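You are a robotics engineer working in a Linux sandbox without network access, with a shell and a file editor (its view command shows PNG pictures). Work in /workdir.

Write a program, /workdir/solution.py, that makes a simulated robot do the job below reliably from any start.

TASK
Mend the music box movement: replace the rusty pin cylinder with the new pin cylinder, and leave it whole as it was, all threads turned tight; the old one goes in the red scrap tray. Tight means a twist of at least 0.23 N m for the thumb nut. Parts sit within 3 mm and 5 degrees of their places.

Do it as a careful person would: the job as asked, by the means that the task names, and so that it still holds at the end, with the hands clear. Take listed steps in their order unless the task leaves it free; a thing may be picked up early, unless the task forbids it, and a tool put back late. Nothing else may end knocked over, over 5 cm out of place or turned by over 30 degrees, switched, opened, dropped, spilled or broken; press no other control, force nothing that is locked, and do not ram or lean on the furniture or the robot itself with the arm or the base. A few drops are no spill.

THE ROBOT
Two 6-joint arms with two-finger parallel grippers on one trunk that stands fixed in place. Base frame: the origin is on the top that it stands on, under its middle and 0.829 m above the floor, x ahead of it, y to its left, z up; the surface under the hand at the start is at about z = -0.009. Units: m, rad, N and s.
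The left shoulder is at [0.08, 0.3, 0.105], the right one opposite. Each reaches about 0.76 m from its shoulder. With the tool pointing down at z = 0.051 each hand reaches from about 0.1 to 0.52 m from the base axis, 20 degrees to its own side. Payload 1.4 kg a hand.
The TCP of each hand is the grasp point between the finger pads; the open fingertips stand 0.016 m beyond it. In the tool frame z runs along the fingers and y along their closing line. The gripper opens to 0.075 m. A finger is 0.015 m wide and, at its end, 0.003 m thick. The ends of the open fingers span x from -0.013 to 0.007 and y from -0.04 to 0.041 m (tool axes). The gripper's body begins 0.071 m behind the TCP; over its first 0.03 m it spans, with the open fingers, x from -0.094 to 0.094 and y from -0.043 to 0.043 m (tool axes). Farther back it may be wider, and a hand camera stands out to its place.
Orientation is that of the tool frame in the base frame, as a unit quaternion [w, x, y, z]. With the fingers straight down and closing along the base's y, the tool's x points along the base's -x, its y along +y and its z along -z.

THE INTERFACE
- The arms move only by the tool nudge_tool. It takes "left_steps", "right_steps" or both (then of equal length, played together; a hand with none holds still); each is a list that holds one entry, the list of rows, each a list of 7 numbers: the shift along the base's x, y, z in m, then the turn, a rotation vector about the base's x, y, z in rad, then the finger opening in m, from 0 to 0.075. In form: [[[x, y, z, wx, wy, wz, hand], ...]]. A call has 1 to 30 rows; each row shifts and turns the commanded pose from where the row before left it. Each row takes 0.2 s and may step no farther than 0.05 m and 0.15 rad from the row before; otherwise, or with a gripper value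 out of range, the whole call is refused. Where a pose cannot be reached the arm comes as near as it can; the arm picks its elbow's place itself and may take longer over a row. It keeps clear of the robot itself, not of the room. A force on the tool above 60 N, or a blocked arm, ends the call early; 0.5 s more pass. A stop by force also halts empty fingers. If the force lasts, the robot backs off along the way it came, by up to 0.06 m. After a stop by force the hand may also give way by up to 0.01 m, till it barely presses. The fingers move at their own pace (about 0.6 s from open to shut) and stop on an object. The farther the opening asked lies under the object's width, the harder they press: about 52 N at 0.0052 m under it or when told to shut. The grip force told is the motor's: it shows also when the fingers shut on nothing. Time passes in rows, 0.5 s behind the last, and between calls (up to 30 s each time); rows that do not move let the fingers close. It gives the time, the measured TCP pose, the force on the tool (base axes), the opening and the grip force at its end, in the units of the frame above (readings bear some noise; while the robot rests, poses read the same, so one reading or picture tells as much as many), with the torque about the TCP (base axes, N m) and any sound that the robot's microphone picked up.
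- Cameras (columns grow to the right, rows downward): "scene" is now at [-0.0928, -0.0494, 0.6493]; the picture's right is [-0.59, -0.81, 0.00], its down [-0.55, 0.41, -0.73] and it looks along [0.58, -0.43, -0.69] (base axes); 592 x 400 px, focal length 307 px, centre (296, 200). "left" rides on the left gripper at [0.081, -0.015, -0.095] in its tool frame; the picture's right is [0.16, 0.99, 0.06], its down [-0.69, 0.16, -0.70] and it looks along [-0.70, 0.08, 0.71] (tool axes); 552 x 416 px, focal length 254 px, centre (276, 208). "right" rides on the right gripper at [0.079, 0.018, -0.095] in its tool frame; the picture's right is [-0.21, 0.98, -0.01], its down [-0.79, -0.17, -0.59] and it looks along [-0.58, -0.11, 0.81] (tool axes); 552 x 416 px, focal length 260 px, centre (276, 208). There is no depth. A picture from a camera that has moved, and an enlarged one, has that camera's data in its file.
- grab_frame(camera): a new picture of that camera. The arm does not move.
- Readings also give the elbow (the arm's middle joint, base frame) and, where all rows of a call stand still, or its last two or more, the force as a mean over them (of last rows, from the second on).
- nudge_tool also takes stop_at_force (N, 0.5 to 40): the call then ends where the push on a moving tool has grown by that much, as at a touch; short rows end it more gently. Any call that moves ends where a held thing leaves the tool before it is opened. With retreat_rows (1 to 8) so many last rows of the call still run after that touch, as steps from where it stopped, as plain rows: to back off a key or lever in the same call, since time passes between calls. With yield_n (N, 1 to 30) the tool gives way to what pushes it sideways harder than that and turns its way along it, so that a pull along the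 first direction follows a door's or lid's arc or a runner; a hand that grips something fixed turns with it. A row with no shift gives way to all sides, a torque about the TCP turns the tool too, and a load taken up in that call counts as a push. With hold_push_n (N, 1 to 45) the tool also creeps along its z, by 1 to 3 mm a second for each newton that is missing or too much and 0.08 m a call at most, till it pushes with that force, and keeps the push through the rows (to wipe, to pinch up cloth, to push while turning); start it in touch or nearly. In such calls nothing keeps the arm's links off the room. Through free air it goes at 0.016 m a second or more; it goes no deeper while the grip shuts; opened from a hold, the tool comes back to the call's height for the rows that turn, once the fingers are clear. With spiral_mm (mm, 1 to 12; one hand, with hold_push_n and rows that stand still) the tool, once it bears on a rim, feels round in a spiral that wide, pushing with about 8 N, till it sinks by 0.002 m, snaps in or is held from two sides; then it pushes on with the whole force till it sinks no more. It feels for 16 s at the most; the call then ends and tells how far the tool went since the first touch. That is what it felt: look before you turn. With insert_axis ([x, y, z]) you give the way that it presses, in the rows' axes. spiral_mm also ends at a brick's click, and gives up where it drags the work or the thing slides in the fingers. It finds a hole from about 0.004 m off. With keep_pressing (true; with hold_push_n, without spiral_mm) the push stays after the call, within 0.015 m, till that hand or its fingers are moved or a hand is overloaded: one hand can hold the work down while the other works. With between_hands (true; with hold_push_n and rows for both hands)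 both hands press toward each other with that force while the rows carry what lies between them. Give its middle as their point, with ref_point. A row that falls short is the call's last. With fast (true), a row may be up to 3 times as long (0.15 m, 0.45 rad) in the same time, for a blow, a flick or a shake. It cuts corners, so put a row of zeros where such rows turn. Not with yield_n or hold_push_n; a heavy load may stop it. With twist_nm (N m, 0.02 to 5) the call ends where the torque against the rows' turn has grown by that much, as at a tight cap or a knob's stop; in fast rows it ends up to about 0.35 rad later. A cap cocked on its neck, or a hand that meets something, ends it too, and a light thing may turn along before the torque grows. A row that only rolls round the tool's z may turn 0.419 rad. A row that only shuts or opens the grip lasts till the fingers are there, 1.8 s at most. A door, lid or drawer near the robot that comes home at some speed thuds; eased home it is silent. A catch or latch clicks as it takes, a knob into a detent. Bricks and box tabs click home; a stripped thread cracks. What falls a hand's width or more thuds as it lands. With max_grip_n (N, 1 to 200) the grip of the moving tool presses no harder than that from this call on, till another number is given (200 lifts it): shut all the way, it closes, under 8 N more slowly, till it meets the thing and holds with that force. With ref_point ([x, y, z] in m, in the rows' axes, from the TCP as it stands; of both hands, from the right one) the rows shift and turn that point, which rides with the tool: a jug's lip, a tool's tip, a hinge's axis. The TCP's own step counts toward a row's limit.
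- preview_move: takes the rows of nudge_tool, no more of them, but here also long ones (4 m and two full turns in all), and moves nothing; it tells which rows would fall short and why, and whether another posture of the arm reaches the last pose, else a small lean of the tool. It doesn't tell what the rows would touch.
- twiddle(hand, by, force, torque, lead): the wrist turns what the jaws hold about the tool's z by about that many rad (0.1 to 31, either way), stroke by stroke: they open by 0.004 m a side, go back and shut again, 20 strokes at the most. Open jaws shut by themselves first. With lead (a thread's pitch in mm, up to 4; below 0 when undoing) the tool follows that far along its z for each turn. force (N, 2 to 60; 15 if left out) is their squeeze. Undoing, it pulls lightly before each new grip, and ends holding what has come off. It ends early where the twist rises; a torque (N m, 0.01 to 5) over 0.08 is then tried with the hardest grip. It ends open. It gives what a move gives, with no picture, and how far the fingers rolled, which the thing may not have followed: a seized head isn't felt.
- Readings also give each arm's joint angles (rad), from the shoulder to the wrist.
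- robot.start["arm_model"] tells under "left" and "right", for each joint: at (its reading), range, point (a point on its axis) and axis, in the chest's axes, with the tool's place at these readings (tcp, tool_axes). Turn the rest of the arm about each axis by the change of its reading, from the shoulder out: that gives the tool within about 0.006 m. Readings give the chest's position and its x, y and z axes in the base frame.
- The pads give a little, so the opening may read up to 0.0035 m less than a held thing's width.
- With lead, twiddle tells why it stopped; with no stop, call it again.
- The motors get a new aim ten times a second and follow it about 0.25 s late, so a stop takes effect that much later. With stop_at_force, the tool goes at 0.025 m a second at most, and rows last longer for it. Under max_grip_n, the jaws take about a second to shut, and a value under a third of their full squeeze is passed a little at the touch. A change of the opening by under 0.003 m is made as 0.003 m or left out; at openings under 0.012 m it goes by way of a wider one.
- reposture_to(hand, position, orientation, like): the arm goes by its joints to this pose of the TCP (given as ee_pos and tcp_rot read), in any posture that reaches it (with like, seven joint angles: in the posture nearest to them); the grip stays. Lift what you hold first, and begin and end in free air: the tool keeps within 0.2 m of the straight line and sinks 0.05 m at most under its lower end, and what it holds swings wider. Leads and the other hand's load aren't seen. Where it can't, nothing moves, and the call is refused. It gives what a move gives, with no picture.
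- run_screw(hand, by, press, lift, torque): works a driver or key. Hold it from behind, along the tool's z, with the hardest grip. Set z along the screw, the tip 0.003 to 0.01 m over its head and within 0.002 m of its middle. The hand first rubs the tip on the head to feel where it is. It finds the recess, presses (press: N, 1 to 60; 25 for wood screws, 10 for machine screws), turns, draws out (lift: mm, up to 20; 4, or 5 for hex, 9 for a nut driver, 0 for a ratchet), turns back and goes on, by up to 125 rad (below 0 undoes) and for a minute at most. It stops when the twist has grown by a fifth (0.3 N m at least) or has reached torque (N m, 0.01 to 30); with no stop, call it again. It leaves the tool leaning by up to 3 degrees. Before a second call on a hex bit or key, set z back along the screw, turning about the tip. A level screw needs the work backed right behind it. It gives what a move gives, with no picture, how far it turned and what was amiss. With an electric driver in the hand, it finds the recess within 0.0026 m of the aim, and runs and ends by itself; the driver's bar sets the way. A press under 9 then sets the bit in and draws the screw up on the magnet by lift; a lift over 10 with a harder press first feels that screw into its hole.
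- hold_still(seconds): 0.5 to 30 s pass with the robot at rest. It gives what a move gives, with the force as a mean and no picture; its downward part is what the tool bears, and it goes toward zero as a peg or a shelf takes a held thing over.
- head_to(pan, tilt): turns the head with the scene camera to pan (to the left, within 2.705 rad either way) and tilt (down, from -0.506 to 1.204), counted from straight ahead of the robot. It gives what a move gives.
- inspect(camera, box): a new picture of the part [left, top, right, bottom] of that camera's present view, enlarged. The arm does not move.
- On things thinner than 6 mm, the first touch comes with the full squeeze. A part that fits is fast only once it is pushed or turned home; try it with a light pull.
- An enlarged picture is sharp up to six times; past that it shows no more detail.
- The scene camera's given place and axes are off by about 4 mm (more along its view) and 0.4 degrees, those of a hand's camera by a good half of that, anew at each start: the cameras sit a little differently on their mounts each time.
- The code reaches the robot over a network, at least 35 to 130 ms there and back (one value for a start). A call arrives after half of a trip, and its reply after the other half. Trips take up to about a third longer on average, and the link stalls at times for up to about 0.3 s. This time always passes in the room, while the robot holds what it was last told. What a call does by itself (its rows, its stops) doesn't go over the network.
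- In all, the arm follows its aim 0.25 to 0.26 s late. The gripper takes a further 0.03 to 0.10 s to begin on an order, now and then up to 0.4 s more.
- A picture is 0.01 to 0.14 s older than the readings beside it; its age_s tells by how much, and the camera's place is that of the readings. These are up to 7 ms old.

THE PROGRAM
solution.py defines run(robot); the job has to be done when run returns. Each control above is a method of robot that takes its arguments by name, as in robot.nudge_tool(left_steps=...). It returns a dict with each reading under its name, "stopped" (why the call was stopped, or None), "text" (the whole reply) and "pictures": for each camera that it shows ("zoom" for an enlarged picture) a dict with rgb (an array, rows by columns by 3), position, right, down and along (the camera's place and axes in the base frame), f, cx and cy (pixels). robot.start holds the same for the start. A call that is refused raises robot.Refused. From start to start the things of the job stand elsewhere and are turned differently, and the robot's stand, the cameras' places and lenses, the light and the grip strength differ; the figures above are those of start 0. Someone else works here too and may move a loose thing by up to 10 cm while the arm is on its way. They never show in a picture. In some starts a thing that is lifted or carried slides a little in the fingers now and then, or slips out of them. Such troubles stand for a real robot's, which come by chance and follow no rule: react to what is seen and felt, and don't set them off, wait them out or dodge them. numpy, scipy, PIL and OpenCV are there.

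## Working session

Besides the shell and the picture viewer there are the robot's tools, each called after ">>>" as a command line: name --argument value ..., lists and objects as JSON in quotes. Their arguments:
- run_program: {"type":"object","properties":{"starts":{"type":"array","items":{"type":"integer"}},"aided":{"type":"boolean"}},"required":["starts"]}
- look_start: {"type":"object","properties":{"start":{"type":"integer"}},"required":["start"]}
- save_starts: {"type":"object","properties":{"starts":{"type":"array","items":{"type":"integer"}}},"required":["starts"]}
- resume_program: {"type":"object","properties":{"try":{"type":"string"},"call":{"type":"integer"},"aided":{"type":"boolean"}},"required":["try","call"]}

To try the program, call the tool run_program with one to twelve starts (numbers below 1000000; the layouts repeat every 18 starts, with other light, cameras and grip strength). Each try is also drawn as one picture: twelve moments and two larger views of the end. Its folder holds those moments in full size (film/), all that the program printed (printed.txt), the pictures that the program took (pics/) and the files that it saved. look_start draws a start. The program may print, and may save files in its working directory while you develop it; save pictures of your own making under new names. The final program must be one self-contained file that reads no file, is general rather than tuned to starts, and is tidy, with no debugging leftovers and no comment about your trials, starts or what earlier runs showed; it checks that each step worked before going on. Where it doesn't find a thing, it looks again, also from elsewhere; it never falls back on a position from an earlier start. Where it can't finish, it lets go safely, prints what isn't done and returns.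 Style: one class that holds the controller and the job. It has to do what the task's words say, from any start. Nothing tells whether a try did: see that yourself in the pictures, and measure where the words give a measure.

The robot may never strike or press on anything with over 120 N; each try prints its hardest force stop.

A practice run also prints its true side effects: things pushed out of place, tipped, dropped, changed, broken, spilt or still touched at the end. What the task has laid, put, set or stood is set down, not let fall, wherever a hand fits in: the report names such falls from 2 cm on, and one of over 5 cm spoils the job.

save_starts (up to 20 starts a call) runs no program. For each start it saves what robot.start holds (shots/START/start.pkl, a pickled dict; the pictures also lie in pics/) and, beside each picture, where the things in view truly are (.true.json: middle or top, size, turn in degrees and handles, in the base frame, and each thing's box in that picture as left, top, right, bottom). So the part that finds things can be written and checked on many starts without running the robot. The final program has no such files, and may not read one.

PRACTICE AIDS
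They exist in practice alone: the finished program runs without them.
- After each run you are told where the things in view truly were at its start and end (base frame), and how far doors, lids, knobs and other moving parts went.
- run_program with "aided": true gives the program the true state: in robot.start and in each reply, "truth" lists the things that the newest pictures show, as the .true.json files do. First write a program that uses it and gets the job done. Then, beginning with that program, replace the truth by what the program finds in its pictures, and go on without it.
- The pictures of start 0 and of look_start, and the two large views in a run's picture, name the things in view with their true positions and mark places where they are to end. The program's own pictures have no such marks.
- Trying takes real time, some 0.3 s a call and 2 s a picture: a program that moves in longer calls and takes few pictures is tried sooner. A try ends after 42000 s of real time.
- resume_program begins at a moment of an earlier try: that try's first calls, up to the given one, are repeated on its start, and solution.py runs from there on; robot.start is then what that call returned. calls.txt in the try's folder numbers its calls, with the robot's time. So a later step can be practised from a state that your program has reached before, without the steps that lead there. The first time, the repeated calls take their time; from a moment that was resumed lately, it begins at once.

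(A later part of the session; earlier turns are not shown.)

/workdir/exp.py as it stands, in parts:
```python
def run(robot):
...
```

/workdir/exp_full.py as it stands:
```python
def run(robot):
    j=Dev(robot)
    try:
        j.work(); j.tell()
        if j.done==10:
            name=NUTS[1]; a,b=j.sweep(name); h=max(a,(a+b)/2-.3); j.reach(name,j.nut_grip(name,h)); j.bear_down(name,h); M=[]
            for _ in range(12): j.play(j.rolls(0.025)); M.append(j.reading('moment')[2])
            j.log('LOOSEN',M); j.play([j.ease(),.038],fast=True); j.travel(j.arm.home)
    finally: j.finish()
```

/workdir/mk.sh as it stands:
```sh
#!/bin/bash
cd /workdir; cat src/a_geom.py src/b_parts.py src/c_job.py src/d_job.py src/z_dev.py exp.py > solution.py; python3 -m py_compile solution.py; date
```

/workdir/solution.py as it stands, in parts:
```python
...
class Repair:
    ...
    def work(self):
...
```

```bash
cd /workdir && cat src/d_job.py
```

```text
    def over(self, name, points):
        """Whether all these points lie over the board, the tray or the movement."""
        if name not in self.things:
            return False
        base, local = self.shape(name)[0]["corners"], carry(inverse(self.frame(name)), points)
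        return np.all(((base.min(0) < local) & (local < base.max(0)))[..., :2])

    def ground(self, point):
        """The height of the tray's floor, the mat or the table at this place."""
        return self.mat + (0.003 if self.over("tray", point) else 0 if self.over("board", point) else -0.0075)

    def likely_places(self, name, view):
        """Where the view shows something like this part lying on the mat, in the tray or beside the board."""
        beside = lattice(0.14, 0.24, 0.01)
        beside = beside[np.any(np.abs(beside) > (0.11, 0.2, 1), 1)]
        grounds = [carry(self.frame("board"), points) for points in (lattice(0.08, 0.17), beside)]
        if "tray" in self.things:
            grounds[0] = grounds[0][clearance(grounds[0][:, None], [(self.tray, self.frame("tray"))]) > 0.005]
            grounds.append(carry(self.frame("tray"), lattice(0.03, 0.06)))
        middle = np.r_[self.frame("hand")[:2, 3], self.mat + PARTS[name].lying * self.scale]
        yaws = [0] if name in NUTS else np.arange(48) * np.pi / 24
        known = self.screens(name) + [(self.shape("board")[2:], self.frame("board"))]
        places = standing_out(view, self.shape(name), middle, yaws, known, grounds)
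        return [pose(on_level(view, project(view, place[:3, 3]), middle[2] + self.ground(place[:3, 3]) - self.mat), place)
                for place in places]

    def own_colour(self, name, view):
        """Whether a cylinder shows its own colour and not the other's: brass is yellower than rust."""
        if name not in CYLINDERS:
            return True
        barrel = carry(self.level(name), lattice(0.008, 0.024, 0.004))
        barrel = barrel[shown(view, barrel, self.screens(name))]
        if not len(barrel):
            return False
        red, leaf, blue = np.float32(pick(view["rgb"], project(view, barrel))).T
        return (np.median((leaf - blue) / np.maximum(red - blue, 5)) > 0.41) == (name == "new cylinder")

    def find(self, name):
        """Looks for a part that is not where it was: at its seat, in the cradle, and wherever it may lie."""
        self.arm.opening, last = 0.07, self.frame(name)
        if self.over("movement", last[:3, 3]):
            self.overlook()
            self.note(name, self.seat(name, PARTS[name].loose / 2), "movement")
            if self.measure(name, lean=0.03) > SEEN + 0.05:
                return
        self.note(name, last, "room")
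        for _ in self.lookouts(name):
            view, found = self.look(), []
            guesses = self.likely_places(name, view)
            if name in CYLINDERS:
                guesses.append(self.frame("board") @ pose(CRADLE * self.scale))
                guesses += [guess @ flat(0, np.pi) for guess in guesses]
            for guess in guesses:
                self.note(name, guess)
                support = self.measure(name, view, shift=0.004, lean=0.03, yaw=0.1)
                if support > SEEN + 0.05 and self.own_colour(name, view):
                    found.append((support, self.frame(name)))
            for _, frame in sorted(found, key=lambda pair: -pair[0])[:2]:
                self.note(name, frame)
                if self.measure(name, shift=0.003, lean=0.03):
                    return
        raise RuntimeError(f"the {name} is not in sight")

    def see(self, name, view=None, **leeway):
        if not self.measure(name, view, **leeway):
            raise LookupError(f"the {name} is not where it was")

    def tell_ends(self, name):
        """Makes sure which end of a cylinder has the gear."""
        shape, frame = self.shape(name), self.frame(name)
        view = self.look(corners(shape, frame))
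        fits = [fit([view], shape, frame @ flat(0, yaw), np.repeat([0.003, 0.03], 3), self.screens(name))
                for yaw in (0, np.pi)]
        self.log('ends', [round(f[1], 2) for f in fits])  # DEV
        if fits[1][1] > fits[0][1]:
            self.note(name, fits[1][0])
        return fits[1][1] <= fits[0][1]

    # ------------------------------------------------------------ planning

    def opening(self, name):
        return PARTS[name].width * self.scale + 0.014

    def grip(self, name, yaw, along=0.0, lean=0.0):
        """The hand's pose in a part's axes."""
        tips = PARTS[name].tips * self.scale + (0, along, 0)
        return pose(tips, hand_down(yaw) @ turn((0, -lean, 0))) @ pose(-TIPS)

    def best_arm(self, plan, name, *more):
        """Goes on with the arm for which a plan has the most merit, and gives that arm's plan."""
        present, merits = self.arm, {}
        for side, self.arm in self.arms.items():
            merits[side] = plan(name, *more)[0] * (1.5 if self.arm is present else 1)
        self.arm = present
        self.log('merits', name, merits)  # DEV
        if max(merits.values()) <= 0:
            return None
        self.use(max(merits, key=merits.get))
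        return plan(name, *more)[1]

    def plan_sweep(self, name):
        """The widest run of headings through which the hand can turn a nut on its stud: its width and its ends."""
        top = self.seat(name, PARTS[name].way_in[0] - 0.003) @ self.grip(name, 0)
        runs = groupby(self.bearing(top) + np.linspace(-2, 2, 21),
                       lambda yaw: self.reaches(pose(top[:3, 3], hand_down(yaw))))
        widest = max((list(run) for reached, run in runs if reached), key=len, default=[0])
        return widest[-1] - widest[0], (widest[0], widest[-1])

    def plan_grip(self, name, targets=()):
        """The grip with room for the hand from which it can bring a part to one of the targets: its merit, and it."""
        frame, bodies = self.level(name), self.obstacles(name)
        if name in CYLINDERS:
            grips = [self.grip(name, side * np.pi / 2, along, lean)
                     for lean in (0, 0.2) for along in (0, 0.008, -0.008, 0.016) for side in (1, -1)]
        else:
            handy, leans = (self.bearing(frame) - yaw_of(frame), [0]) if name in NUTS else (0, [0, 0.2])
            grips = [self.grip(name, handy + yaw, 0, lean)
                     for yaw in sorted(np.arange(-4, 5) * 0.4, key=abs) for lean in leans]
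        hand, best = skin(fingers(self.opening(name))), (0, None)
        for rank, grip in enumerate(grips):
            gap = clearance(carry(frame @ grip, hand), bodies)
            roll = max(abs(self.roll(frame @ grip)), min((abs(self.roll(t @ grip)) for t in targets), default=0))
            merit = np.clip(gap / 0.005, -1, 1) + 0.5 - 0.05 * rank - max(roll - 1.6, 0)
            if merit > best[0] and self.reaches(shifted(frame @ grip, PARTS[name].way_in[0] * UP)) and (
                    not targets or any(self.reaches(target @ grip) for target in targets)):
                best = merit, grip
        return best

    def plan_fitting(self, name):
        """Like plan_grip, for a part that is to go to its seat."""
        if name not in NUTS:
            return self.plan_grip(name, [self.seat(name, PARTS[name].way_in[0])])
        merit, grip = self.plan_grip(name)
        return merit * self.plan_sweep(name)[0], grip

    def clutter(self, view):
        """Points of the mat that the view shows covered by something unknown."""
        mat = carry(self.frame("board"), lattice(0.08, 0.17) * self.scale)
        pixels = project(view, mat)
        covered = within(view, pixels) & (pick(cv2.blur(np.float32(green(view["rgb"])), (17, 17)), pixels) < 0.03)
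        known = self.screens("board") + self.obstacles()
        return mat[covered & ~hidden(mat, view["camera"][:3, 3], known) & (clearance(mat[:, None], known) > 0.006)]

    def parking(self, name, grip, yaws, clutter):
        """The nearest place on the board's front with room for a part and the fingers."""
        board, bodies = self.frame("board"), self.obstacles(name, *self.held())
        if name in NUTS and self.holder("keeper") == "movement":
            bodies.append((self.shape("keeper"), self.parking("keeper", self.grip("keeper", 0), yaws, clutter)))
        spots = np.array([flat(carry(board, (x, y, PARTS[name].lying * self.scale)), yaw) for yaw in yaws
                          for x in np.arange(-0.1, 0.01, 0.004) for y in np.arange(-0.17, 0.18, 0.01)])
        own, hand = (np.array([carry(spot, points) for spot in spots]) for points in (
            skin(self.shape(name), 0.01), carry(grip, skin(fingers(self.opening(name), True), 0.015))))
        rim = corners(self.shape("board"), np.eye(4)).max(0)[:2] + 0.014 * (name == "keeper")
        gap = np.min([(rim - np.abs(carry(inverse(board), own)[..., :2])).min((1, 2)), clearance(own, bodies),
                      clearance(hand, bodies) + 0.003, KDTree(clutter).query(own)[0].min(1)], 0)
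        merit = np.minimum(gap, 0.014) - 0.02 * length(spots[:, :2, 3] - self.frame(name)[:2, 3])
        for index in np.argsort(-merit):
            if gap[index] > 0.002 and self.reaches(shifted(spots[index] @ grip, 0.03 * UP)):
                self.log('parking', name, (inverse(board) @ spots[index])[:2, 3] * 1000, 'gap %.1f' % (gap[index] * 1000), len(clutter))  # DEV
                return spots[index]
        raise RuntimeError(f"there is no room for the {name} on the board")

    # ------------------------------------------------------------ handling

    def close_in(self, name, grip, tolerance=1.5 * MM):
        """Centres the open fingers on a part, from above if they are far off. Gives what is left to correct."""
        for attempt in range(6):
            self.see(name)
            goal = self.level(name) @ grip
            shift, spin = np.split(between(self.frame("hand"), goal), 2)
            if length(shift * [1, 1, 0.7]) < tolerance + 0.4 * MM * attempt and abs(spin[2]) < 0.12:
                return np.r_[shift, 0, 0, 0]
            if length(shift) > 0.007:
                self.go(shifted(self.frame("hand"), 0.025 * UP))
                self.settle(shifted(goal, 0.022 * UP), 0.003)
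            self.settle(goal)
        raise LookupError(f"the fingers do not get round the {name}")

    def reach(self, name, grip):
        """Brings the open fingers round a part, looking at it on the way."""
        self.arm.opening = self.opening(name)
        self.travel(shifted(self.level(name) @ grip, 0.03 * UP))
        if self.holder(name) == "movement":
            self.see(name, self.sight())
        else:
            self.see(name, shift=0.004, lean=0.02, yaw=0.05)
        over = shifted(self.level(name) @ grip, 0.022 * UP)
        if length(between(self.frame("hand"), over)[:2]) > 0.003:
            self.settle(over, 0.003)
        self.settle(self.level(name) @ grip)

    def lift(self, name):
        self.note(name, self.frame(name), "hand")
        self.glide(PARTS[name].way_in[0] - PARTS[name].loose + 0.002)

    def pick_up(self, name, grip):
        self.need(grip is not None, f"no hand can take the {name}")
        self.reach(name, grip)
        self.close_in(name, grip)
        self.play([0], max_grip_n=40)
        self.lift(name)
        self.see_held(name)

    def see_held(self, name):
        """Measures how a part sits in the fingers."""
        return self.measure(name, lean=0.03, yaw=0.03) or self.measure(name, shift=0.004, lean=0.15, yaw=0.15)

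    def hand_for(self, name, target):
        """The hand's pose that brings the held part to the target. With a nut, the hand takes the target's heading."""
        if name in NUTS:
            target = target @ flat(0, yaw_of(self.frame(name)) - yaw_of(self.frame("hand")))
        return target @ inverse(self.things[name][1])

    def let_go(self, name, holder):
        self.note(name, self.frame(name), holder)
        self.play([self.ease(), self.opening(name)], fast=True)
        self.go(shifted(self.frame("aim"), 0.03 * UP), pace=0.012)

    def touch_down(self, depth):
        """Lowers the hand by that much at most, till something bears it."""
        for _ in range(int(depth / 0.004)):
            if self.ease()[2] > 0.0055:
                return
            self.play([rise(-0.004)])

    def set_down(self, name, target):
        self.travel(self.hand_for(name, shifted(target, 0.016 * UP)))
        self.see_held(name)
        self.go(*(self.hand_for(name, shifted(target, height * UP)) for height in (0.01, -0.006)), pace=0.004)
        self.touch_down(0.02)
        self.let_go(name, "room")
        self.see(name, shift=0.003, lean=0.03, yaw=0.05)

    def park(self, name):
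        yaws = [yaw_of(self.frame("movement")), yaw_of(self.frame("board"))]
        grip = self.hand_for(name, np.eye(4))
        if name in CYLINDERS:
            yaws = [self.bearing(self.frame("board")) + end for end in (0, np.pi)]
        self.travel(self.above(self.parking(name, grip, yaws, np.empty((0, 3))) @ grip))
        self.see_held(name)
        view = self.look()
        self.measure("board", view, shift=0.004)
        self.set_down(name, self.parking(name, grip, yaws, self.clutter(view)))

    def line_up(self, name, offset):
        """Holds a part at this offset from its seat."""
        for _ in range(5):
            if not self.sight():
                self.overlook()
                self.travel(self.hand_for(name, self.seat(name) @ offset))
            self.see_held(name)
            miss = self.misfit(name, self.seat(name) @ offset)
            self.log('LINE', miss[:3] * 1000, np.degrees(miss[3:]))  # DEV
            if length(miss * [1, 1, 0.2, 0.01, 0.01, 0.05]) < 0.85 * MM:
                return
            self.settle(self.hand_for(name, self.seat(name) @ offset))

    def sinks(self, name):
        """Lowers a part into its seat, and looks whether all of it went in."""
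        way_in = PARTS[name].way_in
        for upper, lower in zip(way_in, way_in[1:]):
            self.glide(lower - upper)
            self.sight()
            self.see_held(name)
            ends = carry(inverse(self.seat(name)) @ self.frame(name), np.outer(SIDES, (0, PARTS[name].end, 0)))
            self.log('SINK', ends[0] * 1000, ends[1] * 1000)  # DEV
            if ends[:, 2].max() > max(lower + 5 * MM, 3 * MM, 1.6 * PARTS[name].loose) or length(ends[:, :2].mean(0)) > 3 * MM:
                return False
        return True

    def insert(self, name, yaw=0.0):
        """Puts the held part into its seat. Where it strikes the rim, the next try allows for how the hand drifted."""
        over, drift = PARTS[name].way_in[0], np.zeros(2)
        self.travel(self.hand_for(name, self.seat(name) @ flat((0, 0, over + 0.012), yaw)))
        for spot in 0.9 * MM * np.array([(0, 0), (0, 0), (-1, 0), (0, -1), (0, 1), (1, 0), (-1, -1), (1, 1), (0, 0)]):
            self.line_up(name, flat((*spot - drift, over), yaw))
            if self.sinks(name):
                return
            drift = np.clip(drift + 0.6 * ((inverse(self.seat(name)) @ self.frame(name))[:2, 3] - spot), -0.002, 0.002)
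            self.glide(self.ease()[2] + over - self.height(name))
        raise RuntimeError(f"the {name} does not go into its seat")

    def sits(self, name, view=None):
        """Looks whether a part is in its seat."""
        if not self.measure(name, view or self.sight(), lean=0.03):
            return False
        shift, lean = np.split(self.misfit(name, self.seat(name)), 2)
        self.log('SITS', shift * 1000, np.degrees(lean))  # DEV
        return length(shift) < 2.5 * MM and length(lean) < 0.07

    # ------------------------------------------------------------ the threads

    def rolls(self, angle, step=0.41):
        """Rows that turn the hand about the upright through its fingertips."""
        aim = self.frame("aim") @ pose(TIPS)
        aims = [self.as_read(shifted(aim, 0, spin * UP) @ pose(-TIPS))
                for spin in np.linspace(0, angle, 1 + int(np.ceil(abs(angle) / step)))]
        return [between(a, b) for a, b in zip(aims, aims[1:])]

    def sweep(self, name):
        """Goes on with the arm that turns a nut on its stud best, and gives the headings between which it does."""
        return self.need(self.best_arm(self.plan_sweep, name), f"no hand can turn the {name}")

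    def nut_grip(self, name, heading):
        return self.grip(name, heading - yaw_of(self.frame(name)))

    def stroke(self, name, start, end, slow=False, **options):
        """Turns a nut from one heading of the hand to another, and comes back open.

        It presses the movement onto the mat and eases it back to where it first stood.
        Gives the twist at the end, or None if it was stopped.
        """
        miss = self.close_in(name, self.nut_grip(name, start), 2 * MM) if self.arm.opening else rise(0.002)
        press, origin = rise(0.014 if slow or self.screwed_down(name) else 0.005), self.frame("aim")
        drift = carry(self.first_place, PARTS[name].seat * self.scale) - self.seat(name)[:3, 3]
        back = np.r_[np.clip(0.4 * drift, -0.0025, 0.0025), 0, 0, 0]
        rolls = self.rolls(end - start, 0.149 if slow else 0.41)
        rows = [0, -press, *np.add(rolls, back / len(rolls)), press + rise((end - start) * PITCH) + 0.7 * miss]
        if self.play(rows, max_grip_n=40, fast=not slow, **options):
            self.play([self.opening(name)])
            return None
        twist = self.reading("moment")[2]
        self.play([self.opening(name), -back, *self.rolls(start - end), *self.quiver(origin)], fast=True)
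        return twist

    def bear_down(self, name, heading):
        """Grips a nut hard and presses the movement onto the mat, so that it does not turn along."""
        self.close_in(name, self.nut_grip(name, heading), 1.2 * MM)
        self.play([0, *[rise(-0.006)] * 3], max_grip_n=200)

    def screwed_down(self, name):
        return self.height(name) < 0.45 * PARTS[name].loose

    def undo(self, name):
        """Unscrews a nut and twists it up off its stud."""
        first, last = self.sweep(name)
        for _ in range(4):
            self.reach(name, self.nut_grip(name, first))
            angle = np.clip(PARTS[name].loose + 2 * MM - self.height(name), MM, 7 * MM) / PITCH
            if self.screwed_down(name):
                self.bear_down(name, first)
                self.play(self.rolls(0.8, 0.1))
                self.play([rise(0.018), self.opening(name), *self.rolls(-0.8)], fast=True)
            for _ in range(int(np.ceil(angle / (last - first)))):
                self.stroke(name, first, last)
            self.close_in(name, self.nut_grip(name, first))
            if not self.screwed_down(name):
                self.play([0, rise(-0.003), *self.rolls((last - first) / 2), rise(0.003)], max_grip_n=40, fast=True)
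                self.note(name, self.frame(name), "hand")
                rolls = self.rolls((last - first) / 2, 0.25)
                self.play(np.add(rolls, rise(0.015 / len(rolls))), fast=True)
                standing = self.sight(lean=0.03)
                self.see_held(name)
                if standing and self.height(name) > PARTS[name].loose + 0.004:
                    return
                self.touch_down(0.025)
                self.let_go(name, "movement")
        raise RuntimeError(f"the {name} does not come off")

    def run_down(self, name, first, last):
        """Screws a nut down till it bears or binds. Gives the twist that turning it freely took."""
        left, twists, stops = min(self.height(name), PARTS[name].loose) / PITCH, [0.08], 0
        while left > -6 * np.pi and stops < 2:
            left -= last - first
            twist = self.stroke(name, last, first, left < 3, twist_nm=0.15)
            if twist is not None:
                twists.append(twist)
                continue
            stops += 1
            self.settle(self.level(name) @ self.nut_grip(name, min(last, (first + last) / 2 + 0.5)))
            self.see(name, self.sight())
            if self.screwed_down(name):
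                break
        return np.median(twists)

    def tighten(self, name, first, last, idle):
        """Turns a nut on in small steps till it has taken the wanted twist twice, or the movement turns along."""
        heading, yaw, peaks = min(last, (first + last) / 2 + 0.8), yaw_of(self.frame("movement")), [0, 0]
        while len(peaks) < 9 and min(peaks[-2:]) < TWIST:
            self.bear_down(name, heading)
            twists = [0, 0]
            while len(twists) < 10 and np.mean(twists[-2:]) < TWIST:
                self.play([self.rolls(-0.07)[0] + rise(-0.0018)])
                twists.append(self.reading("moment")[2] - idle)
            self.play([self.ease(), self.opening(name)], fast=True)
            self.log('TWISTS', np.round(twists, 2).tolist(), idle)  # DEV
            peaks.append(np.convolve(twists, [0.5, 0.5]).max())
            self.sight(lean=0.03)
            if peaks[-1] > TIGHT and (len(peaks) > 5 or wrap(yaw - yaw_of(self.frame("movement"))) > 0.12):
                return
        self.need(max(peaks) > TIGHT, f"the {name} does not get tight")

    # ------------------------------------------------------------ the steps

    def take_off(self, name):
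        if name in NUTS and self.holder(name) == "movement":
            self.undo(name)
        else:
            self.pick_up(name, self.best_arm(self.plan_grip, name))
        self.park(name)

    def in_tray(self, name):
        return [self.frame("tray") @ flat((0, 0, PARTS[name].lying + 0.004), end) for end in (0, np.pi)]

    def scrapped(self, name):
        """Looks whether a cylinder lies in the tray."""
        self.arm.opening = 0.07
        self.find_tray()
        return (self.over("tray", self.frame(name)[:3, 3]) and self.measure(name, shift=0.004, lean=0.03, yaw=0.05)
                and self.over("tray", carry(self.frame(name), np.outer(SIDES, (0, 0.05 * self.scale, 0)))))

    def scrap(self, name):
        if self.holder(name) == "room" and self.scrapped(name):
            return
        if "tray" not in self.things:
            self.find_tray()
        self.pick_up(name, self.best_arm(self.plan_grip, name, self.in_tray(name)))
        self.find_tray()
        places = [place for place in self.in_tray(name) if self.reaches(self.hand_for(name, place))]
        places.sort(key=lambda place: abs(self.roll(self.hand_for(name, place))))
        self.set_down(name, self.need(places, "the scrap tray is out of reach")[0])
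        if not self.scrapped(name):
            raise LookupError(f"the {name} is not in the tray")

    def fetch(self, name):
        """Picks a part up in a grip that serves at its seat. A cylinder may have to be turned round first."""
        if name in CYLINDERS:
            self.arm.opening = 0.07
            self.hover(self.frame(name))
            self.see(name, shift=0.004, lean=0.02, yaw=0.05)
            self.tell_ends(name)
        grip = self.best_arm(self.plan_fitting, name)
        if grip is None:
            self.take_off(name)
            grip = self.best_arm(self.plan_fitting, name)
        self.pick_up(name, grip)

    def put_in(self, name):
        if self.holder(name) == "movement" and self.sits(name):
            return
        self.fetch(name)
        self.insert(name)
        self.let_go(name, "movement")
        if not self.sits(name):
            raise LookupError(f"the {name} does not sit right")

    def screw_on(self, name):
        if self.holder(name) == "movement":
            self.reach(name, self.nut_grip(name, self.sweep(name)[1]))
        else:
            self.fetch(name)
        for _ in range(3):
            first, last = self.plan_sweep(name)[1]
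            if self.held():
                self.insert(name, last - yaw_of(self.frame("movement")))
                self.note(name, self.level(name), "movement")
            idle = self.run_down(name, first, last)
            if self.screwed_down(name):
                return self.tighten(name, first, last, idle)
            self.undo(name)
        raise RuntimeError(f"the {name} does not run down its thread")

    def inspect_work(self, name):
        self.arm.opening = 0.07
        view = self.overlook()
        for piece in ("new cylinder", "keeper", *NUTS):
            self.need(self.sits(piece, view), f"the {piece} does not seem to sit right in the {name}")

    def carry_out(self, step, name):
        """Does a step. Where its part gets away, finds that and begins the step anew."""
        for _ in range(5):
            try:
                return step(name)
            except LookupError as trouble:
                print(f"Looking again: {trouble}.")
                self.log('TROUBLE', traceback.format_exc(limit=-3))  # DEV
                self.find(name)
        raise RuntimeError(f"the {name} keeps getting away")

    def withdraw(self):
        """Sets down what is still held and takes the hand clear."""
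        with suppress(RuntimeError, LookupError, self.robot.Refused):
            for name in self.held():
                self.park(name)
        with suppress(LookupError):
            for name in self.held():
                self.touch_down(0.15)
                self.let_go(name, "room")
        self.play([self.ease(), max(self.arm.opening, 0.04)], fast=True)
        self.travel(self.arm.home)

    def work(self):
        steps = [*((self.take_off, name) for name in (*NUTS, "keeper")), (self.scrap, "rusty cylinder"),
                 (self.put_in, "new cylinder"), (self.put_in, "keeper"),
                 *((self.screw_on, name) for name in reversed(NUTS)),
                 (self.scrap, "rusty cylinder"), (self.inspect_work, "movement")]
        steps = steps[self.done:self.until]  # DEV
        try:
            if not self.things:  # DEV
                self.survey()  # DEV1
                self.use("right")  # DEV1
            while steps:
                self.mark(*steps[0])  # DEV
                self.carry_out(*steps[0])
                del steps[0]
                self.done += 1  # DEV
            print("The new cylinder is in, the keeper is on, both nuts are tight and the rusty cylinder is in the tray.")
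        except (RuntimeError, self.robot.Refused) as trouble:
            left = ", ".join(f"{step.__name__.replace('_', ' ')} the {name}" for step, name in steps)
            print(f"Stopped because {trouble}. Not done: {left}.")
            self.log('TROUBLE', traceback.format_exc(limit=-3))  # DEV
        if self.until is None:  # DEV
            self.withdraw()  # DEV1
```

```bash
cd /workdir && cat src/z_dev.py; cat lg lgs; cat tools/ed.py tools/off.py tools/show.py; ls runs | tail -20; ./lg 031_start54 | grep -E "DROP|SKIP"
```

```text
# ================================================================ development harness
import pickle, time, sys, traceback, copy
np.set_printoptions(precision=1, suppress=True, linewidth=200)


def light(v):
    return {k: x for k, x in v.items() if k not in ('tones', 'maps', 'rgb')}


class Spy:
    def __init__(self, robot, job):
        self._r, self._j, self.start, self.Refused = robot, job, robot.start, robot.Refused

    def __getattr__(self, name):
        def call(**kw):
            j = self._j
            j.finish()
            j.n += 1
            try:
                r = getattr(self._r, name)(**kw)
            except Exception as e:
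                j.log('  #%d REFUSED' % j.n, name, e); raise
            new = r.get('truth') or []; j.truth = [t for t in j.truth or [] if t['name'] not in {u['name'] for u in new}] + new
            if name == 'grab_frame': j.pending = (make_view(r['pictures'][kw['camera']]), j.n)
            h = j.arm.side
            if h + '_ee_pos' in r:
                kw = dict(kw); kw.pop('fast', 0)
                if h + '_steps' in kw:
                    a = np.array(kw.pop(h + '_steps')[0]); s = a[:, :6].sum(0)
                    kw[h[0]] = '%s %s n%d op%.0f' % (np.round(s[:3] * 1000, 1), np.round(np.degrees(s[3:]), 1), len(a), a[-1, 6] * 1000)
                extra = [l for l in r['text'].split('\n') if not l.startswith(('left_', 'right_', 'chest', 'head', 'time', 'stopped in', 'right joints', 'left joints'))]
                w, x, y, z = r[h + '_tcp_rot']; R = Rotation.from_quat([x, y, z, w]).as_matrix() @ hand_down(0).T
                j.log('  #%d' % j.n, name.replace('nudge_tool', ''), *['%s=%s' % (k[:5], round(v, 2) if isinstance(v, float) else v) for k, v in kw.items()], '-> t%d' % r['time'], np.array(r[h + '_ee_pos']) * 1000,
                      np.round(Rotation.from_matrix(R).as_euler('zyx', degrees=True)[::-1], 1), 'F', np.round(r[h + '_ft_force']).astype(int), 'Mz', r[h + '_moment'][2], 'op %.1f' % (r[h + '_opening'] * 1000), int(r[h + '_grip_force']),
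                      (r['stopped'] or '').replace('; the commanded pose is now the measured one', '; RESET'), extra or '')
            return r
        return call


class Dev(Repair):
    done, until = 0, None

    def mark(self, step, name):
        self.tell(('cylinder', 'keeper', 'nut')); self.log('=====', self.done, step.__name__, name, 'after call', self.n)

    def __init__(self, robot, resume=None):
        self.f, self.sf, self.n, self.pending, self.truth = open('log.txt', 'w'), open('states.pkl', 'wb'), 0, None, robot.start.get('truth')
        if resume:
            self.robot = Spy(robot, self)
            with open('../%s/states.pkl' % resume[0], 'rb') as f:
                while True:
                    n, st = pickle.load(f)
                    if n == resume[1]: break
            self.__dict__.update(st)
            self.take(self.robot.hold_still(seconds=0.5))
        else:
            super().__init__(Spy(robot, self))
            for a in self.arms.values(): a.lens = light(a.lens)

    def log(self, *a):
        print(*a, file=self.f, flush=True)

    def look(self, *a, **k):
        v = super().look(*a, **k); self.pending = (v, self.n); print('#%d' % self.n, end=' ', file=self.f); return v

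    def true(self, name):
        return sorted([t for t in self.truth if t['name'] == name and 'centre' in t], key=lambda t: t['centre'][1])

    def tell(self, keys=('cylinder', 'keeper', 'nut', 'movement', 'board')):
        if self.truth: self.log('TRUE', *['%s %s y%d t%s;' % (t['name'][:5], np.array(t['centre']) * 1000, t['yaw'], t['tilt']) for t in self.truth if 'centre' in t and any(k in t['name'] for k in keys)])

    def finish(self):
        if self.pending:
            v, n = self.pending; self.pending = None
            at = {n: self.frame(n) for n in self.things} if 'movement' in self.things else {}
            pickle.dump({'view': {**light(v), 'rgb': v['rgb']}, 'at': at, 'read': self.arm.read, 'side': self.arm.side, 'mount': self.arm.mount, 'mat': self.mat, 'q': self.reading('joint angles'), 'scale': self.scale, 'tool': self.frame('hand'), 'opening': self.reading('opening'), 'truth': self.truth, 'tray': self.tray}, open('v%03d.pkl' % n, 'wb'))
        st = {k: v for k, v in self.__dict__.items() if k not in ('robot', 'f', 'sf', 'pending', 'reply')}; st['scene'] = light(self.scene)
        pickle.dump((self.n, st), self.sf); self.sf.flush()
#!/bin/bash
# lg run [sed range]
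f=$(ls -d /workdir/runs/$1 2>/dev/null || ls -d /workdir/runs/$1* | head -1)
tr -s ' ' < $f/log.txt | tr -d ',' | sed 's/\[ /[/g; s/ \]/]/g; s/-0\.\([] ]\)/0\1/g; s/\.\([] ]\)/\1/g' | sed -n "${2:-1,\$}p"
#!/bin/bash
# short log: lgs run from to (call numbers)
/workdir/lg $1 | awk -v a=$2 -v b=$3 'match($0,/^ ?#[0-9]+/){n=substr($0,RSTART,RLENGTH); gsub(/[ #]/,"",n); n+=0} n>=a && n<=b' | grep -vE "File|~~|raise|self\.|^$|TROUB|return|^settle|^merits" | sed 's/ -> t[0-9]*/ ->/; s/max_g=/g/; s/stopped in row//; s/(right hand): //; s/the torque grew by the amount asked/TWIST/; s/twist=0.15/tw/; s/ \[0 0 0\] S/ S/' | cut -c1-${4:-170}
import re
def sub(path, old, new, n=1):
    s=open('/workdir/src/'+path).read()
    assert s.count(old)>=1, (path, old)
    assert n==0 or s.count(old)==n, (s.count(old), old)
    open('/workdir/src/'+path,'w').write(s.replace(old,new))
def meth(path, name, new):
    """replace a whole method (or delete with '')"""
    s=open('/workdir/src/'+path).read()
    m=re.search(r'^    def %s\(.*?(?=^    def |^    # ---|^    @|\Z)'%name, s, re.S|re.M); assert m, name
    open('/workdir/src/'+path,'w').write(s[:m.start()]+(new.strip('\n')+'\n\n' if new else '')+s[m.end():])
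import sys,glob,pickle,json,time; sys.path.insert(0,'/workdir/tools')
from show import *
exec(''.join(open('/workdir/src/%s.py'%n).read() for n in ('b_parts','c_job','d_job')))
np.set_printoptions(precision=1,suppress=True,linewidth=200)
class Off(Repair):
    quiet=False
    def __init__(self,run,n):
        run=glob.glob('/workdir/runs/'+run)[0]; self.v=lv('%s/v%03d.pkl'%(run,n))
        with open(run+'/states.pkl','rb') as f:
            while True:
                k,st=pickle.load(f)
                if k==n: break
        self.__dict__.update(st); self.reply={self.arm.side+'_opening':self.v['d']['opening'],'chest position':[0,0,.105]}
    def log(self,*a):
        if not self.quiet: print(*a)
    def look(self,*a,**k): return self.v
    def true(self,key): return [t for t in self.truth if key in t['name'] and 'centre' in t]
import sys; sys.path.insert(0,'/workdir/tools')
from shapefit import *
def lv(f):
    d=pickle.load(open(f,'rb')); v=d['view']; v['tones']=cv2.GaussianBlur(v['rgb'].astype(np.float32),(0,0),0.7)@TONES; v['d']=d; v['file']=f; return v
if __name__=='__main__':
    exec(open('/workdir/src/b_parts.py').read()); exec(open('/workdir/src/c_job.py').read())
    run=glob.glob('/workdir/runs/'+sys.argv[1]+('' if 'start' in sys.argv[1] else '*'))[0]; cols=int(sys.argv[2]); sc=float(sys.argv[3]); ims=[]
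    for a in sys.argv[4:]:
        if ':' in a: r,a=a.split(':'); run=glob.glob('/workdir/runs/'+r)[0]
        raw=a.endswith('r'); v=lv('%s/v%03d.pkl'%(run,int(a.rstrip('r'))))
        im=draw(v,[] if raw else [(v['d']['tray'] if n=='tray' else scaled(SHAPES.get(n,NUT),v['d']['scale']),f) for n,f in v['d']['at'].items() if n!='tray']+[(fingers(v['d']['opening']),v['d']['tool'])],sc); cv2.putText(im,a,(4,16),0,.6,(0,255,255),2); ims.append(im)
    sheet(ims,cols,'/workdir/pics/a.png')
026_start26
026_start27
027_start26
027_start27
028_start26
028_start27
029_start26
030_start38
030_start39
030_start40
030_start41
030_start42
030_start43
030_start44
030_start45
030_start46
030_start48
030_start50
030_start52
031_start54
#68 #69 #70 DROP key side nut 68 from [-43.2 -104.7 103.8] at (array([16.3 -114  1]) -113.0 180) (array([1.4 64.5 54]) 152.0 0)
#72 #73 #74 DROP key side nut 72 from [-43.2 -104.7 103.8] at (array([16.3 -114  1]) -113.0 180) (array([1.4 64.5 54]) 152.0 0)
#126 #127 #128 DROP far side nut 126 from [-32.4 61.5 102.2] at (array([-38.9 67.4 23]) 71.0 180) (array([24.8 -116.5 1]) -113.0 180)
#130 #131 #132 DROP far side nut 130 from [-32.4 61.5 102.2] at (array([-38.9 67.4 23]) 71.0 180) (array([24.8 -116.5 1]) -113.0 180)
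#143 #144 #145 DROP keeper 143 from [-37.5 -24 87.5] at (array([73  -4.7 5]) -76.0 0)
#147 #148 #149 DROP keeper 147 from [-37.5 -24 87.5] at (array([73  -4.7 5]) -76.0 0)
SKIP rusty cylinder 'tray'
#175 #176 #177 DROP new cylinder 175 from [-8.5 -81.6 101] at (array([4.5 -136  7]) -49.0 4)
#179 #180 #181 DROP new cylinder 179 from [-8.5 -81.6 101] at (array([4.5 -136  7]) -49.0 4)
```

```bash
cd /workdir && cp exp.py exp_drop.py && cp exp_full.py exp.py && cat > final.sh <<'EOF'
#!/bin/bash
# builds the final, self-contained solution.py
cd /workdir; python3 - <<'PY'
text = ''.join(open('src/%s.py' % n).read() for n in ('a_geom', 'b_parts', 'c_job', 'd_job'))
out = []
for line in text.split('\n'):
    if line.endswith('# DEV'): continue
    if line.endswith('# DEV1'): line = line[4:-len('  # DEV1')]
    out.append(line)
head = open('src/head.txt').read()
open('solution.py', 'w').write(head + '\n'.join(out).rstrip('\n') + '\n\n\ndef run(robot):\n    Repair(robot).work()\n')
PY
python3 -m py_compile solution.py; grep -nE "DEV|self\.log|traceback|pickle|open\(" solution.py; wc solution.py; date
EOF
chmod +x final.sh
cat > src/head.txt <<'EOF'
"""Replaces the rusty pin cylinder of a music box movement.

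The two thumb nuts and the keeper plate come off, the rusty cylinder goes into the scrap tray, the new one into the
bearings, and the keeper and the nuts go back on and are tightened.

Every thing is found by laying a model of its edges onto the pictures. The arm's readings are some millimetres and
degrees off, so the hand is guided by its own camera, which sees the fingers, the held part and the movement together.
"""
EOF
./final.sh; python3 -m pyflakes solution.py 2>&1 | head
```

```text
 1443  8348 71381 solution.py
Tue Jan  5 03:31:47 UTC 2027
python3.13: No module named pyflakes
```

```bash
cd /workdir && ./mk.sh
```

```text
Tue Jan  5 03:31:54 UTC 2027
```

>>> run_program --starts '[38,44,52]' --aided true

```text
start 38: the program ran to its end; ended at 203 s after 101 calls; force stops 0; side effects: music nut1 was dropped, not set down; picture: runs/032_start38/film.png
truly, at the start (base frame, m): new pin cylinder middle [0.383, -0.37, 0.021], turned -86.0 degrees; bearing keeper middle [0.35, -0.187, 0.055], turned -99.0 degrees; thumb nut middle [0.351, -0.123, 0.056], turned -99.0 degrees; thumb nut middle [0.331, -0.248, 0.057], turned 146.0 degrees; rusty pin cylinder middle [0.341, -0.185, 0.042], turned -99.0 degrees; red scrap tray top [0.287, -0.375, 0.002], turned -86.0 degrees; hair dryer switch middle [0.323, 0.26, 0.038], turned to -0.0 degrees (shut 0.0, open 50.0); roller heater lid middle [0.498, 0.225, 0.092], turned to -0.0 degrees (shut 0.0, open 95.0); hot roller middle [0.326, 0.317, 0.021], turned 94.0 degrees; repair board middle [0.326, -0.254, 0.008], turned -86.0 degrees; cleaner start button middle [0.393, 0.413, 0.016], slid to -0.0 (shut 0.0, open 0.003); nail lamp button middle [0.557, -0.261, 0.1], slid to -0.0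 (shut 0.0, open 0.003); roller heater middle [0.499, 0.226, 0.026], turned -86.0 degrees; hair dryer middle [0.309, 0.226, 0.027], turned -86.0 degrees; music box movement middle [0.335, -0.184, 0.03], turned -99.0 degrees; hair dryer cord middle [0.535, 0.375, 0.046]
truly, at the end (base frame, m): new pin cylinder middle [0.383, -0.366, 0.021], turned -86.0 degrees; bearing keeper middle [0.351, -0.182, 0.055], turned -99.0 degrees; thumb nut middle [0.352, -0.118, 0.056], turned -99.0 degrees; thumb nut middle [0.312, -0.282, 0.005], turned -50.0 degrees; rusty pin cylinder middle [0.342, -0.181, 0.042], turned -99.0 degrees; red scrap tray top [0.288, -0.371, 0.002], turned -86.0 degrees; hair dryer switch middle [0.323, 0.26, 0.038], turned to -0.0 degrees (shut 0.0, open 50.0); roller heater lid middle [0.498, 0.225, 0.092], turned to -0.0 degrees (shut 0.0, open 95.0); hot roller middle [0.326, 0.317, 0.021], turned 94.0 degrees; repair board middle [0.326, -0.25, 0.008], turned -86.0 degrees; cleaner start button middle [0.393, 0.413, 0.016], slid to -0.0 (shut 0.0, open 0.003); red scrap tray middle [0.288, -0.371, 0.006], turned -86.0 degrees; roller heater middle [0.499, 0.226, 0.026], turned -86.0 degrees; hair dryer middle [0.309, 0.226, 0.027], turned -86.0 degrees; music box movement middle [0.337, -0.18, 0.03], turned -99.0 degrees; hair dryer cord middle [0.535, 0.375, 0.046]
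truly, parts that move: hair dryer switch turns from 0 (shut) to 50 (open) degrees: -0 at the start, -0 to -0 on the way, -0 at the end; roller heater lid turns from 0 (shut) to 95 (open) degrees: -0 at the start, -0 to -0 on the way, -0 at the end; cleaner start button slides from 0 (shut) to 3 (open) mm: -0 at the start, -0 to -0 on the way, -0 at the end; nail lamp button slides from 0 (shut) to 3 (open) mm: -0 at the start, -0 to -0 on the way, -0 at the end; roller heater switch turns from 0 (shut) to 50 (open) degrees: -0 at the start, -0 to -0 on the way, -0 at the end
Looking again: the key side nut slipped out of the fingers.
Looking again: the fingers do not get round the key side nut.
Stopped because no hand can take the key side nut. Not done: take off the key side nut, take off the far side nut, take off the keeper, scrap the rusty cylinder, put in the new cylinder, put in the keeper, screw on the far side nut, screw on the key side nut, scrap the rusty cylinder, inspect work the movement.

start 44: the program ran to its end; ended at 877 s after 449 calls; force stops 0; side effects: none; picture: runs/032_start44/film.png
truly, at the start (base frame, m): new pin cylinder middle [0.423, -0.278, 0.027], turned -76.0 degrees; bearing keeper middle [0.387, -0.098, 0.061], turned -77.0 degrees; thumb nut middle [0.364, -0.039, 0.064], turned 22.0 degrees; thumb nut middle [0.392, -0.162, 0.064], turned -101.0 degrees; rusty pin cylinder middle [0.378, -0.1, 0.047], turned -77.0 degrees; red scrap tray top [0.33, -0.299, 0.008], turned -76.0 degrees; roller heater lid middle [0.437, 0.328, 0.098], turned to -0.0 degrees (shut 0.0, open 95.0); roller heater switch middle [0.388, 0.238, 0.025], turned to -0.0 degrees (shut 0.0, open 50.0); roller heater middle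 [0.438, 0.328, 0.032], turned -76.0 degrees; red scrap tray middle [0.33, -0.299, 0.012], turned -76.0 degrees; repair board middle [0.348, -0.174, 0.014], turned -76.0 degrees; curling wand switch middle [0.377, -0.455, 0.041], turned to -0.0 degrees (shut 0.0, open 50.0); roller heater cord middle [0.533, 0.429, 0.078]; hot roller middle [0.252, 0.39, 0.027], turned 104.0 degrees; hair dryer middle [0.25, 0.296, 0.032], turned -76.0 degrees; hair dryer cord middle [0.448, 0.481, 0.052]
truly, at the end (base frame, m): new pin cylinder middle [0.373, -0.115, 0.047], turned -93.0 degrees; bearing keeper middle [0.383, -0.117, 0.061], turned -93.0 degrees; thumb nut middle [0.376, -0.052, 0.062], turned -69.0 degrees; thumb nut middle [0.37, -0.179, 0.062], turned 60.0 degrees; rusty pin cylinder middle [0.331, -0.297, 0.021], turned 105.0 degrees; red scrap tray top [0.329, -0.299, 0.008], turned -76.0 degrees; roller heater lid middle [0.437, 0.328, 0.098], turned to -0.0 degrees (shut 0.0, open 95.0); roller heater switch middle [0.388, 0.238, 0.025], turned to -0.0 degrees (shut 0.0, open 50.0); roller heater middle [0.438, 0.328, 0.032], turned -76.0 degrees; red scrap tray middle [0.329, -0.299, 0.012], turned -76.0 degrees; hair dryer switch middle [0.259, 0.333, 0.044], turned to -0.0 degrees (shut 0.0, open 50.0); repair board middle [0.347, -0.174, 0.014], turned -76.0 degrees; roller heater cord middle [0.533, 0.429, 0.078]; curling wand switch middle [0.377, -0.455, 0.041], turned to -0.0 degrees (shut 0.0, open 50.0); hot roller middle [0.252, 0.39, 0.027], turned 104.0 degrees; hair dryer middle [0.25, 0.296, 0.032], turned -76.0 degrees
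truly, parts that move: roller heater lid turns from 0 (shut) to 95 (open) degrees: -0 at the start, -0 to -0 on the way, -0 at the end; roller heater switch turns from 0 (shut) to 50 (open) degrees: -0 at the start, -0 to -0 on the way, -0 at the end; curling wand switch turns from 0 (shut) to 50 (open) degrees: -0 at the start, -0 to -0 on the way, -0 at the end; hair dryer switch turns from 0 (shut) to 50 (open) degrees: -0 at the start, -0 to -0 on the way, -0 at the end; nail lamp button slides from 0 (shut) to 3 (open) mm: -0 at the start, -0 to -0 on the way, -0 at the end; wax heat dial turns from 0 (shut) to 140 (open) degrees: 0 at the start, 0 to 0 on the way, 0 at the end
The new cylinder is in, the keeper is on, both nuts are tight and the rusty cylinder is in the tray.

start 52: the program ran to its end; ended at 870 s after 460 calls; force stops 0; side effects: music bed was pushed out of place; picture: runs/032_start52/film.png
truly, at the start (base frame, m): new pin cylinder middle [0.42, -0.215, 0.025], turned -79.0 degrees; bearing keeper middle [0.387, -0.003, 0.058], turned -86.0 degrees; thumb nut middle [0.373, 0.057, 0.06], turned -60.0 degrees; thumb nut middle [0.383, -0.065, 0.059], turned 19.0 degrees; rusty pin cylinder middle [0.378, -0.004, 0.045], turned -86.0 degrees; red scrap tray top [0.328, -0.23, 0.007], turned -79.0 degrees; roller heater switch middle [0.415, 0.3, 0.023], turned to -0.0 degrees (shut 0.0, open 50.0); roller heater lid middle [0.469, 0.387, 0.097], turned to -0.0 degrees (shut 0.0, open 95.0); curling wand switch middle [0.366, -0.392, 0.04], turned to -0.0 degrees (shut 0.0, open 50.0); red scrap tray middle [0.328, -0.23, 0.01], turned -79.0 degrees; roller heater middle [0.47, 0.387, 0.03], turned -79.0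 degrees; wax heat dial middle [0.417, 0.147, 0.035], turned to 0.0 degrees (shut 0.0, open 140.0); wax warmer middle [0.503, 0.164, 0.033], turned -79.0 degrees; rechargeable cell middle [0.497, -0.4, 0.004], turned -75.0 degrees; hair dryer middle [0.281, 0.366, 0.031], turned -79.0 degrees; curling wand middle [0.39, -0.489, 0.014], turned -79.0 degrees
truly, at the end (base frame, m): new pin cylinder middle [0.335, 0.057, 0.045], turned -150.0 degrees; bearing keeper middle [0.339, 0.049, 0.058], turned -150.0 degrees; thumb nut middle [0.388, 0.088, 0.059], turned 30.0 degrees; thumb nut middle [0.309, -0.118, 0.009], turned 158.0 degrees; rusty pin cylinder middle [0.328, -0.233, 0.019], turned -79.0 degrees; red scrap tray top [0.327, -0.23, 0.007], turned -79.0 degrees; roller heater switch middle [0.415, 0.3, 0.023], turned to -0.0 degrees (shut 0.0, open 50.0); hair dryer middle [0.281, 0.366, 0.031], turned -79.0 degrees; curling wand switch middle [0.366, -0.392, 0.04], turned to -0.0 degrees (shut 0.0, open 50.0); red scrap tray middle [0.327, -0.23, 0.01], turned -79.0 degrees; roller heater lid middle [0.469, 0.387, 0.097], turned to -0.0 degrees (shut 0.0, open 95.0); wax heat dial middle [0.417, 0.147, 0.035], turned to 0.0 degrees (shut 0.0, open 140.0); hot roller middle [0.288, 0.459, 0.025], turned 101.0 degrees; roller heater middle [0.47, 0.387, 0.03], turned -79.0 degrees; curling wand middle [0.39, -0.489, 0.014], turned -79.0 degrees; repair board middle [0.351, -0.109, 0.012], turned -79.0 degrees
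truly, parts that move: roller heater switch turns from 0 (shut) to 50 (open) degrees: -0 at the start, -0 to -0 on the way, -0 at the end; roller heater lid turns from 0 (shut) to 95 (open) degrees: -0 at the start, -0 to -0 on the way, -0 at the end; curling wand switch turns from 0 (shut) to 50 (open) degrees: -0 at the start, -0 to -0 on the way, -0 at the end; wax heat dial turns from 0 (shut) to 140 (open) degrees: 0 at the start, 0 to 0 on the way, 0 at the end; nail lamp button slides from 0 (shut) to 3 (open) mm: -0 at the start, -0 to -0 on the way, -0 at the end; sprung minus contact slides from 0 (shut) to 4 (open) mm: -0 at the start, -0 to -0 on the way, -0 at the end
Looking again: the far side nut is not where it was.
Stopped because no hand can take the key side nut. Not done: screw on the key side nut, scrap the rusty cylinder, inspect work the movement.
```

```bash
cd /workdir && ./lg 032_start52 | grep -E "=====|TRUE|TWISTS|LOOSEN" | cut -c1-260; echo; ./lg 032_start44 | grep -E "=====|TRUE|TWISTS|LOOSEN" | cut -c1-260
```

```text
TRUE new p [420 -215 25] y-79 t0; beari [387 -3 58] y-86 t0; thumb [373 57 60] y-60 t0; thumb [383 -65 59] y19 t0; rusty [378 -4 45] y-86 t0;
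===== 0 take_off key side nut after call 16
TRUE new p [420 -215 25] y-79 t0; beari [401 -13 58] y-90 t0; thumb [391 49 60] y-64 t0; thumb [310 -118 9] y144 t0; rusty [391 -12 45] y-90 t0;
===== 1 take_off far side nut after call 81
TRUE new p [420 -215 25] y-79 t0; beari [401 -10 58] y-87 t0; thumb [264 -8 9] y65 t0; thumb [310 -118 9] y144 t0; rusty [391 -9 45] y-87 t0;
===== 2 take_off keeper after call 167
TRUE new p [420 -215 25] y-79 t0; beari [301 -10 12] y-87 t0; thumb [264 -8 9] y65 t0; thumb [310 -118 9] y144 t0; rusty [392 -9 45] y-87 t0;
===== 3 scrap rusty cylinder after call 186
TRUE new p [420 -215 25] y-79 t0; beari [301 -10 12] y-87 t0; thumb [264 -8 9] y65 t0; thumb [310 -119 9] y144 t0; rusty [329 -234 18] y-79 t4;
===== 4 put_in new cylinder after call 211
TRUE new p [392 -10 45] y-87 t0; beari [301 -10 12] y-87 t0; thumb [264 -8 9] y65 t0; thumb [310 -119 9] y144 t0; rusty [329 -234 18] y-79 t4;
===== 5 put_in keeper after call 241
TRUE new p [392 -10 45] y-87 t0; beari [400 -10 58] y-87 t0; thumb [264 -8 9] y65 t0; thumb [310 -119 9] y144 t0; rusty [329 -234 18] y-79 t4;
===== 6 screw_on far side nut after call 275
TWISTS [0.0 0.0 0.16 0.18 0.11 0.12 0.12 0.16 0.23 0.18] 0.055
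TWISTS [0.0 0.0 0.06 0.2 0.2 0.2 0.28 0.29 0.14 0.32] 0.055
TWISTS [0.0 0.0 0.24 0.3 0.29 0.24 0.34 0.4 0.34 0.42] 0.055
TWISTS [0.0 0.0 0.2 0.29 0.26 0.34 0.3 0.34 0.32 0.32] 0.055
TRUE new p [335 57 45] y-150 t0; beari [339 49 58] y-150 t0; thumb [388 88 59] y30 t0; thumb [310 -118 9] y144 t0; rusty [328 -233 19] y-79 t4;
===== 7 screw_on key side nut after call 438
TRUE music [332 61 33] y-150 t0; new p [335 57 45] y-150 t0; beari [339 49 58] y-150 t0; thumb [388 88 59] y30 t0; thumb [309 -118 9] y158 t0; rusty [328 -233 19] y-79 t4; repai [351 -109 12] y-79 t0;

TRUE new p [423 -278 27] y-76 t0; beari [387 -98 61] y-77 t0; thumb [364 -39 64] y22 t0; thumb [392 -162 64] y-101 t0; rusty [378 -100 47] y-77 t0;
===== 0 take_off key side nut after call 13
TRUE new p [423 -278 27] y-76 t0; beari [391 -99 61] y-75 t0; thumb [365 -41 64] y24 t0; thumb [267 -132 10] y39 t0; rusty [382 -101 47] y-75 t0;
===== 1 take_off far side nut after call 72
TRUE new p [423 -278 27] y-76 t0; beari [390 -98 61] y-76 t0; thumb [270 -25 10] y-92 t0; thumb [267 -133 10] y39 t0; rusty [380 -100 47] y-76 t0;
===== 2 take_off keeper after call 128
TRUE new p [423 -278 27] y-76 t0; beari [290 -138 14] y-76 t0; thumb [270 -25 10] y-92 t0; thumb [267 -133 10] y39 t0; rusty [380 -100 47] y-76 t0;
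===== 3 scrap rusty cylinder after call 147
TRUE new p [423 -278 27] y-76 t0; beari [290 -138 14] y-76 t0; thumb [270 -25 10] y-92 t0; thumb [267 -132 10] y39 t0; rusty [331 -297 20] y105 t4;
===== 4 put_in new cylinder after call 167
TRUE new p [380 -100 47] y-76 t0; beari [290 -138 14] y-76 t0; thumb [270 -25 10] y-92 t0; thumb [267 -132 10] y39 t0; rusty [331 -297 21] y105 t4;
===== 5 put_in keeper after call 189
TRUE new p [380 -100 47] y-76 t0; beari [389 -98 61] y-76 t0; thumb [270 -25 10] y-92 t0; thumb [267 -133 10] y39 t0; rusty [331 -297 21] y105 t4;
===== 6 screw_on far side nut after call 224
TWISTS [0.0 0.0 0.12 0.3 0.3 0.36 0.36 0.4 0.51] 0.07500000000000001
TWISTS [0.0 0.0 0.34 0.34 0.46 0.46] 0.07500000000000001
TRUE new p [365 -108 47] y-87 t0; beari [374 -108 61] y-87 t0; thumb [361 -45 62] y-77 t0; thumb [266 -133 10] y39 t0; rusty [331 -297 21] y105 t4;
===== 7 screw_on key side nut after call 336
TWISTS [0.0 0.0 0.24 0.26 0.29 0.3 0.46 0.5] 0.08499999999999999
TWISTS [0.0 0.0 0.24 0.46 0.5] 0.08499999999999999
TRUE new p [373 -115 47] y-93 t0; beari [383 -116 61] y-93 t0; thumb [377 -52 62] y-82 t0; thumb [370 -178 62] y59 t0; rusty [331 -297 21] y105 t4;
===== 8 scrap rusty cylinder after call 419
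TRUE new p [373 -115 47] y-93 t0; beari [383 -116 61] y-93 t0; thumb [377 -52 62] y-82 t0; thumb [370 -178 62] y59 t0; rusty [331 -297 21] y105 t4;
===== 9 inspect_work movement after call 422
TRUE music [368 -115 36] y-93 t0; new p [373 -115 47] y-93 t0; beari [383 -116 61] y-93 t0; thumb [377 -52 62] y-82 t0; thumb [370 -178 62] y59 t0; rusty [331 -297 21] y105 t4; repai [347 -174 14] y-76 t0;
LOOSEN [-0.2 -0.22 -0.34 -0.49 -0.49 -0.55 -0.59 -0.48 -0.49 -0.44 -0.41 -0.41]
```

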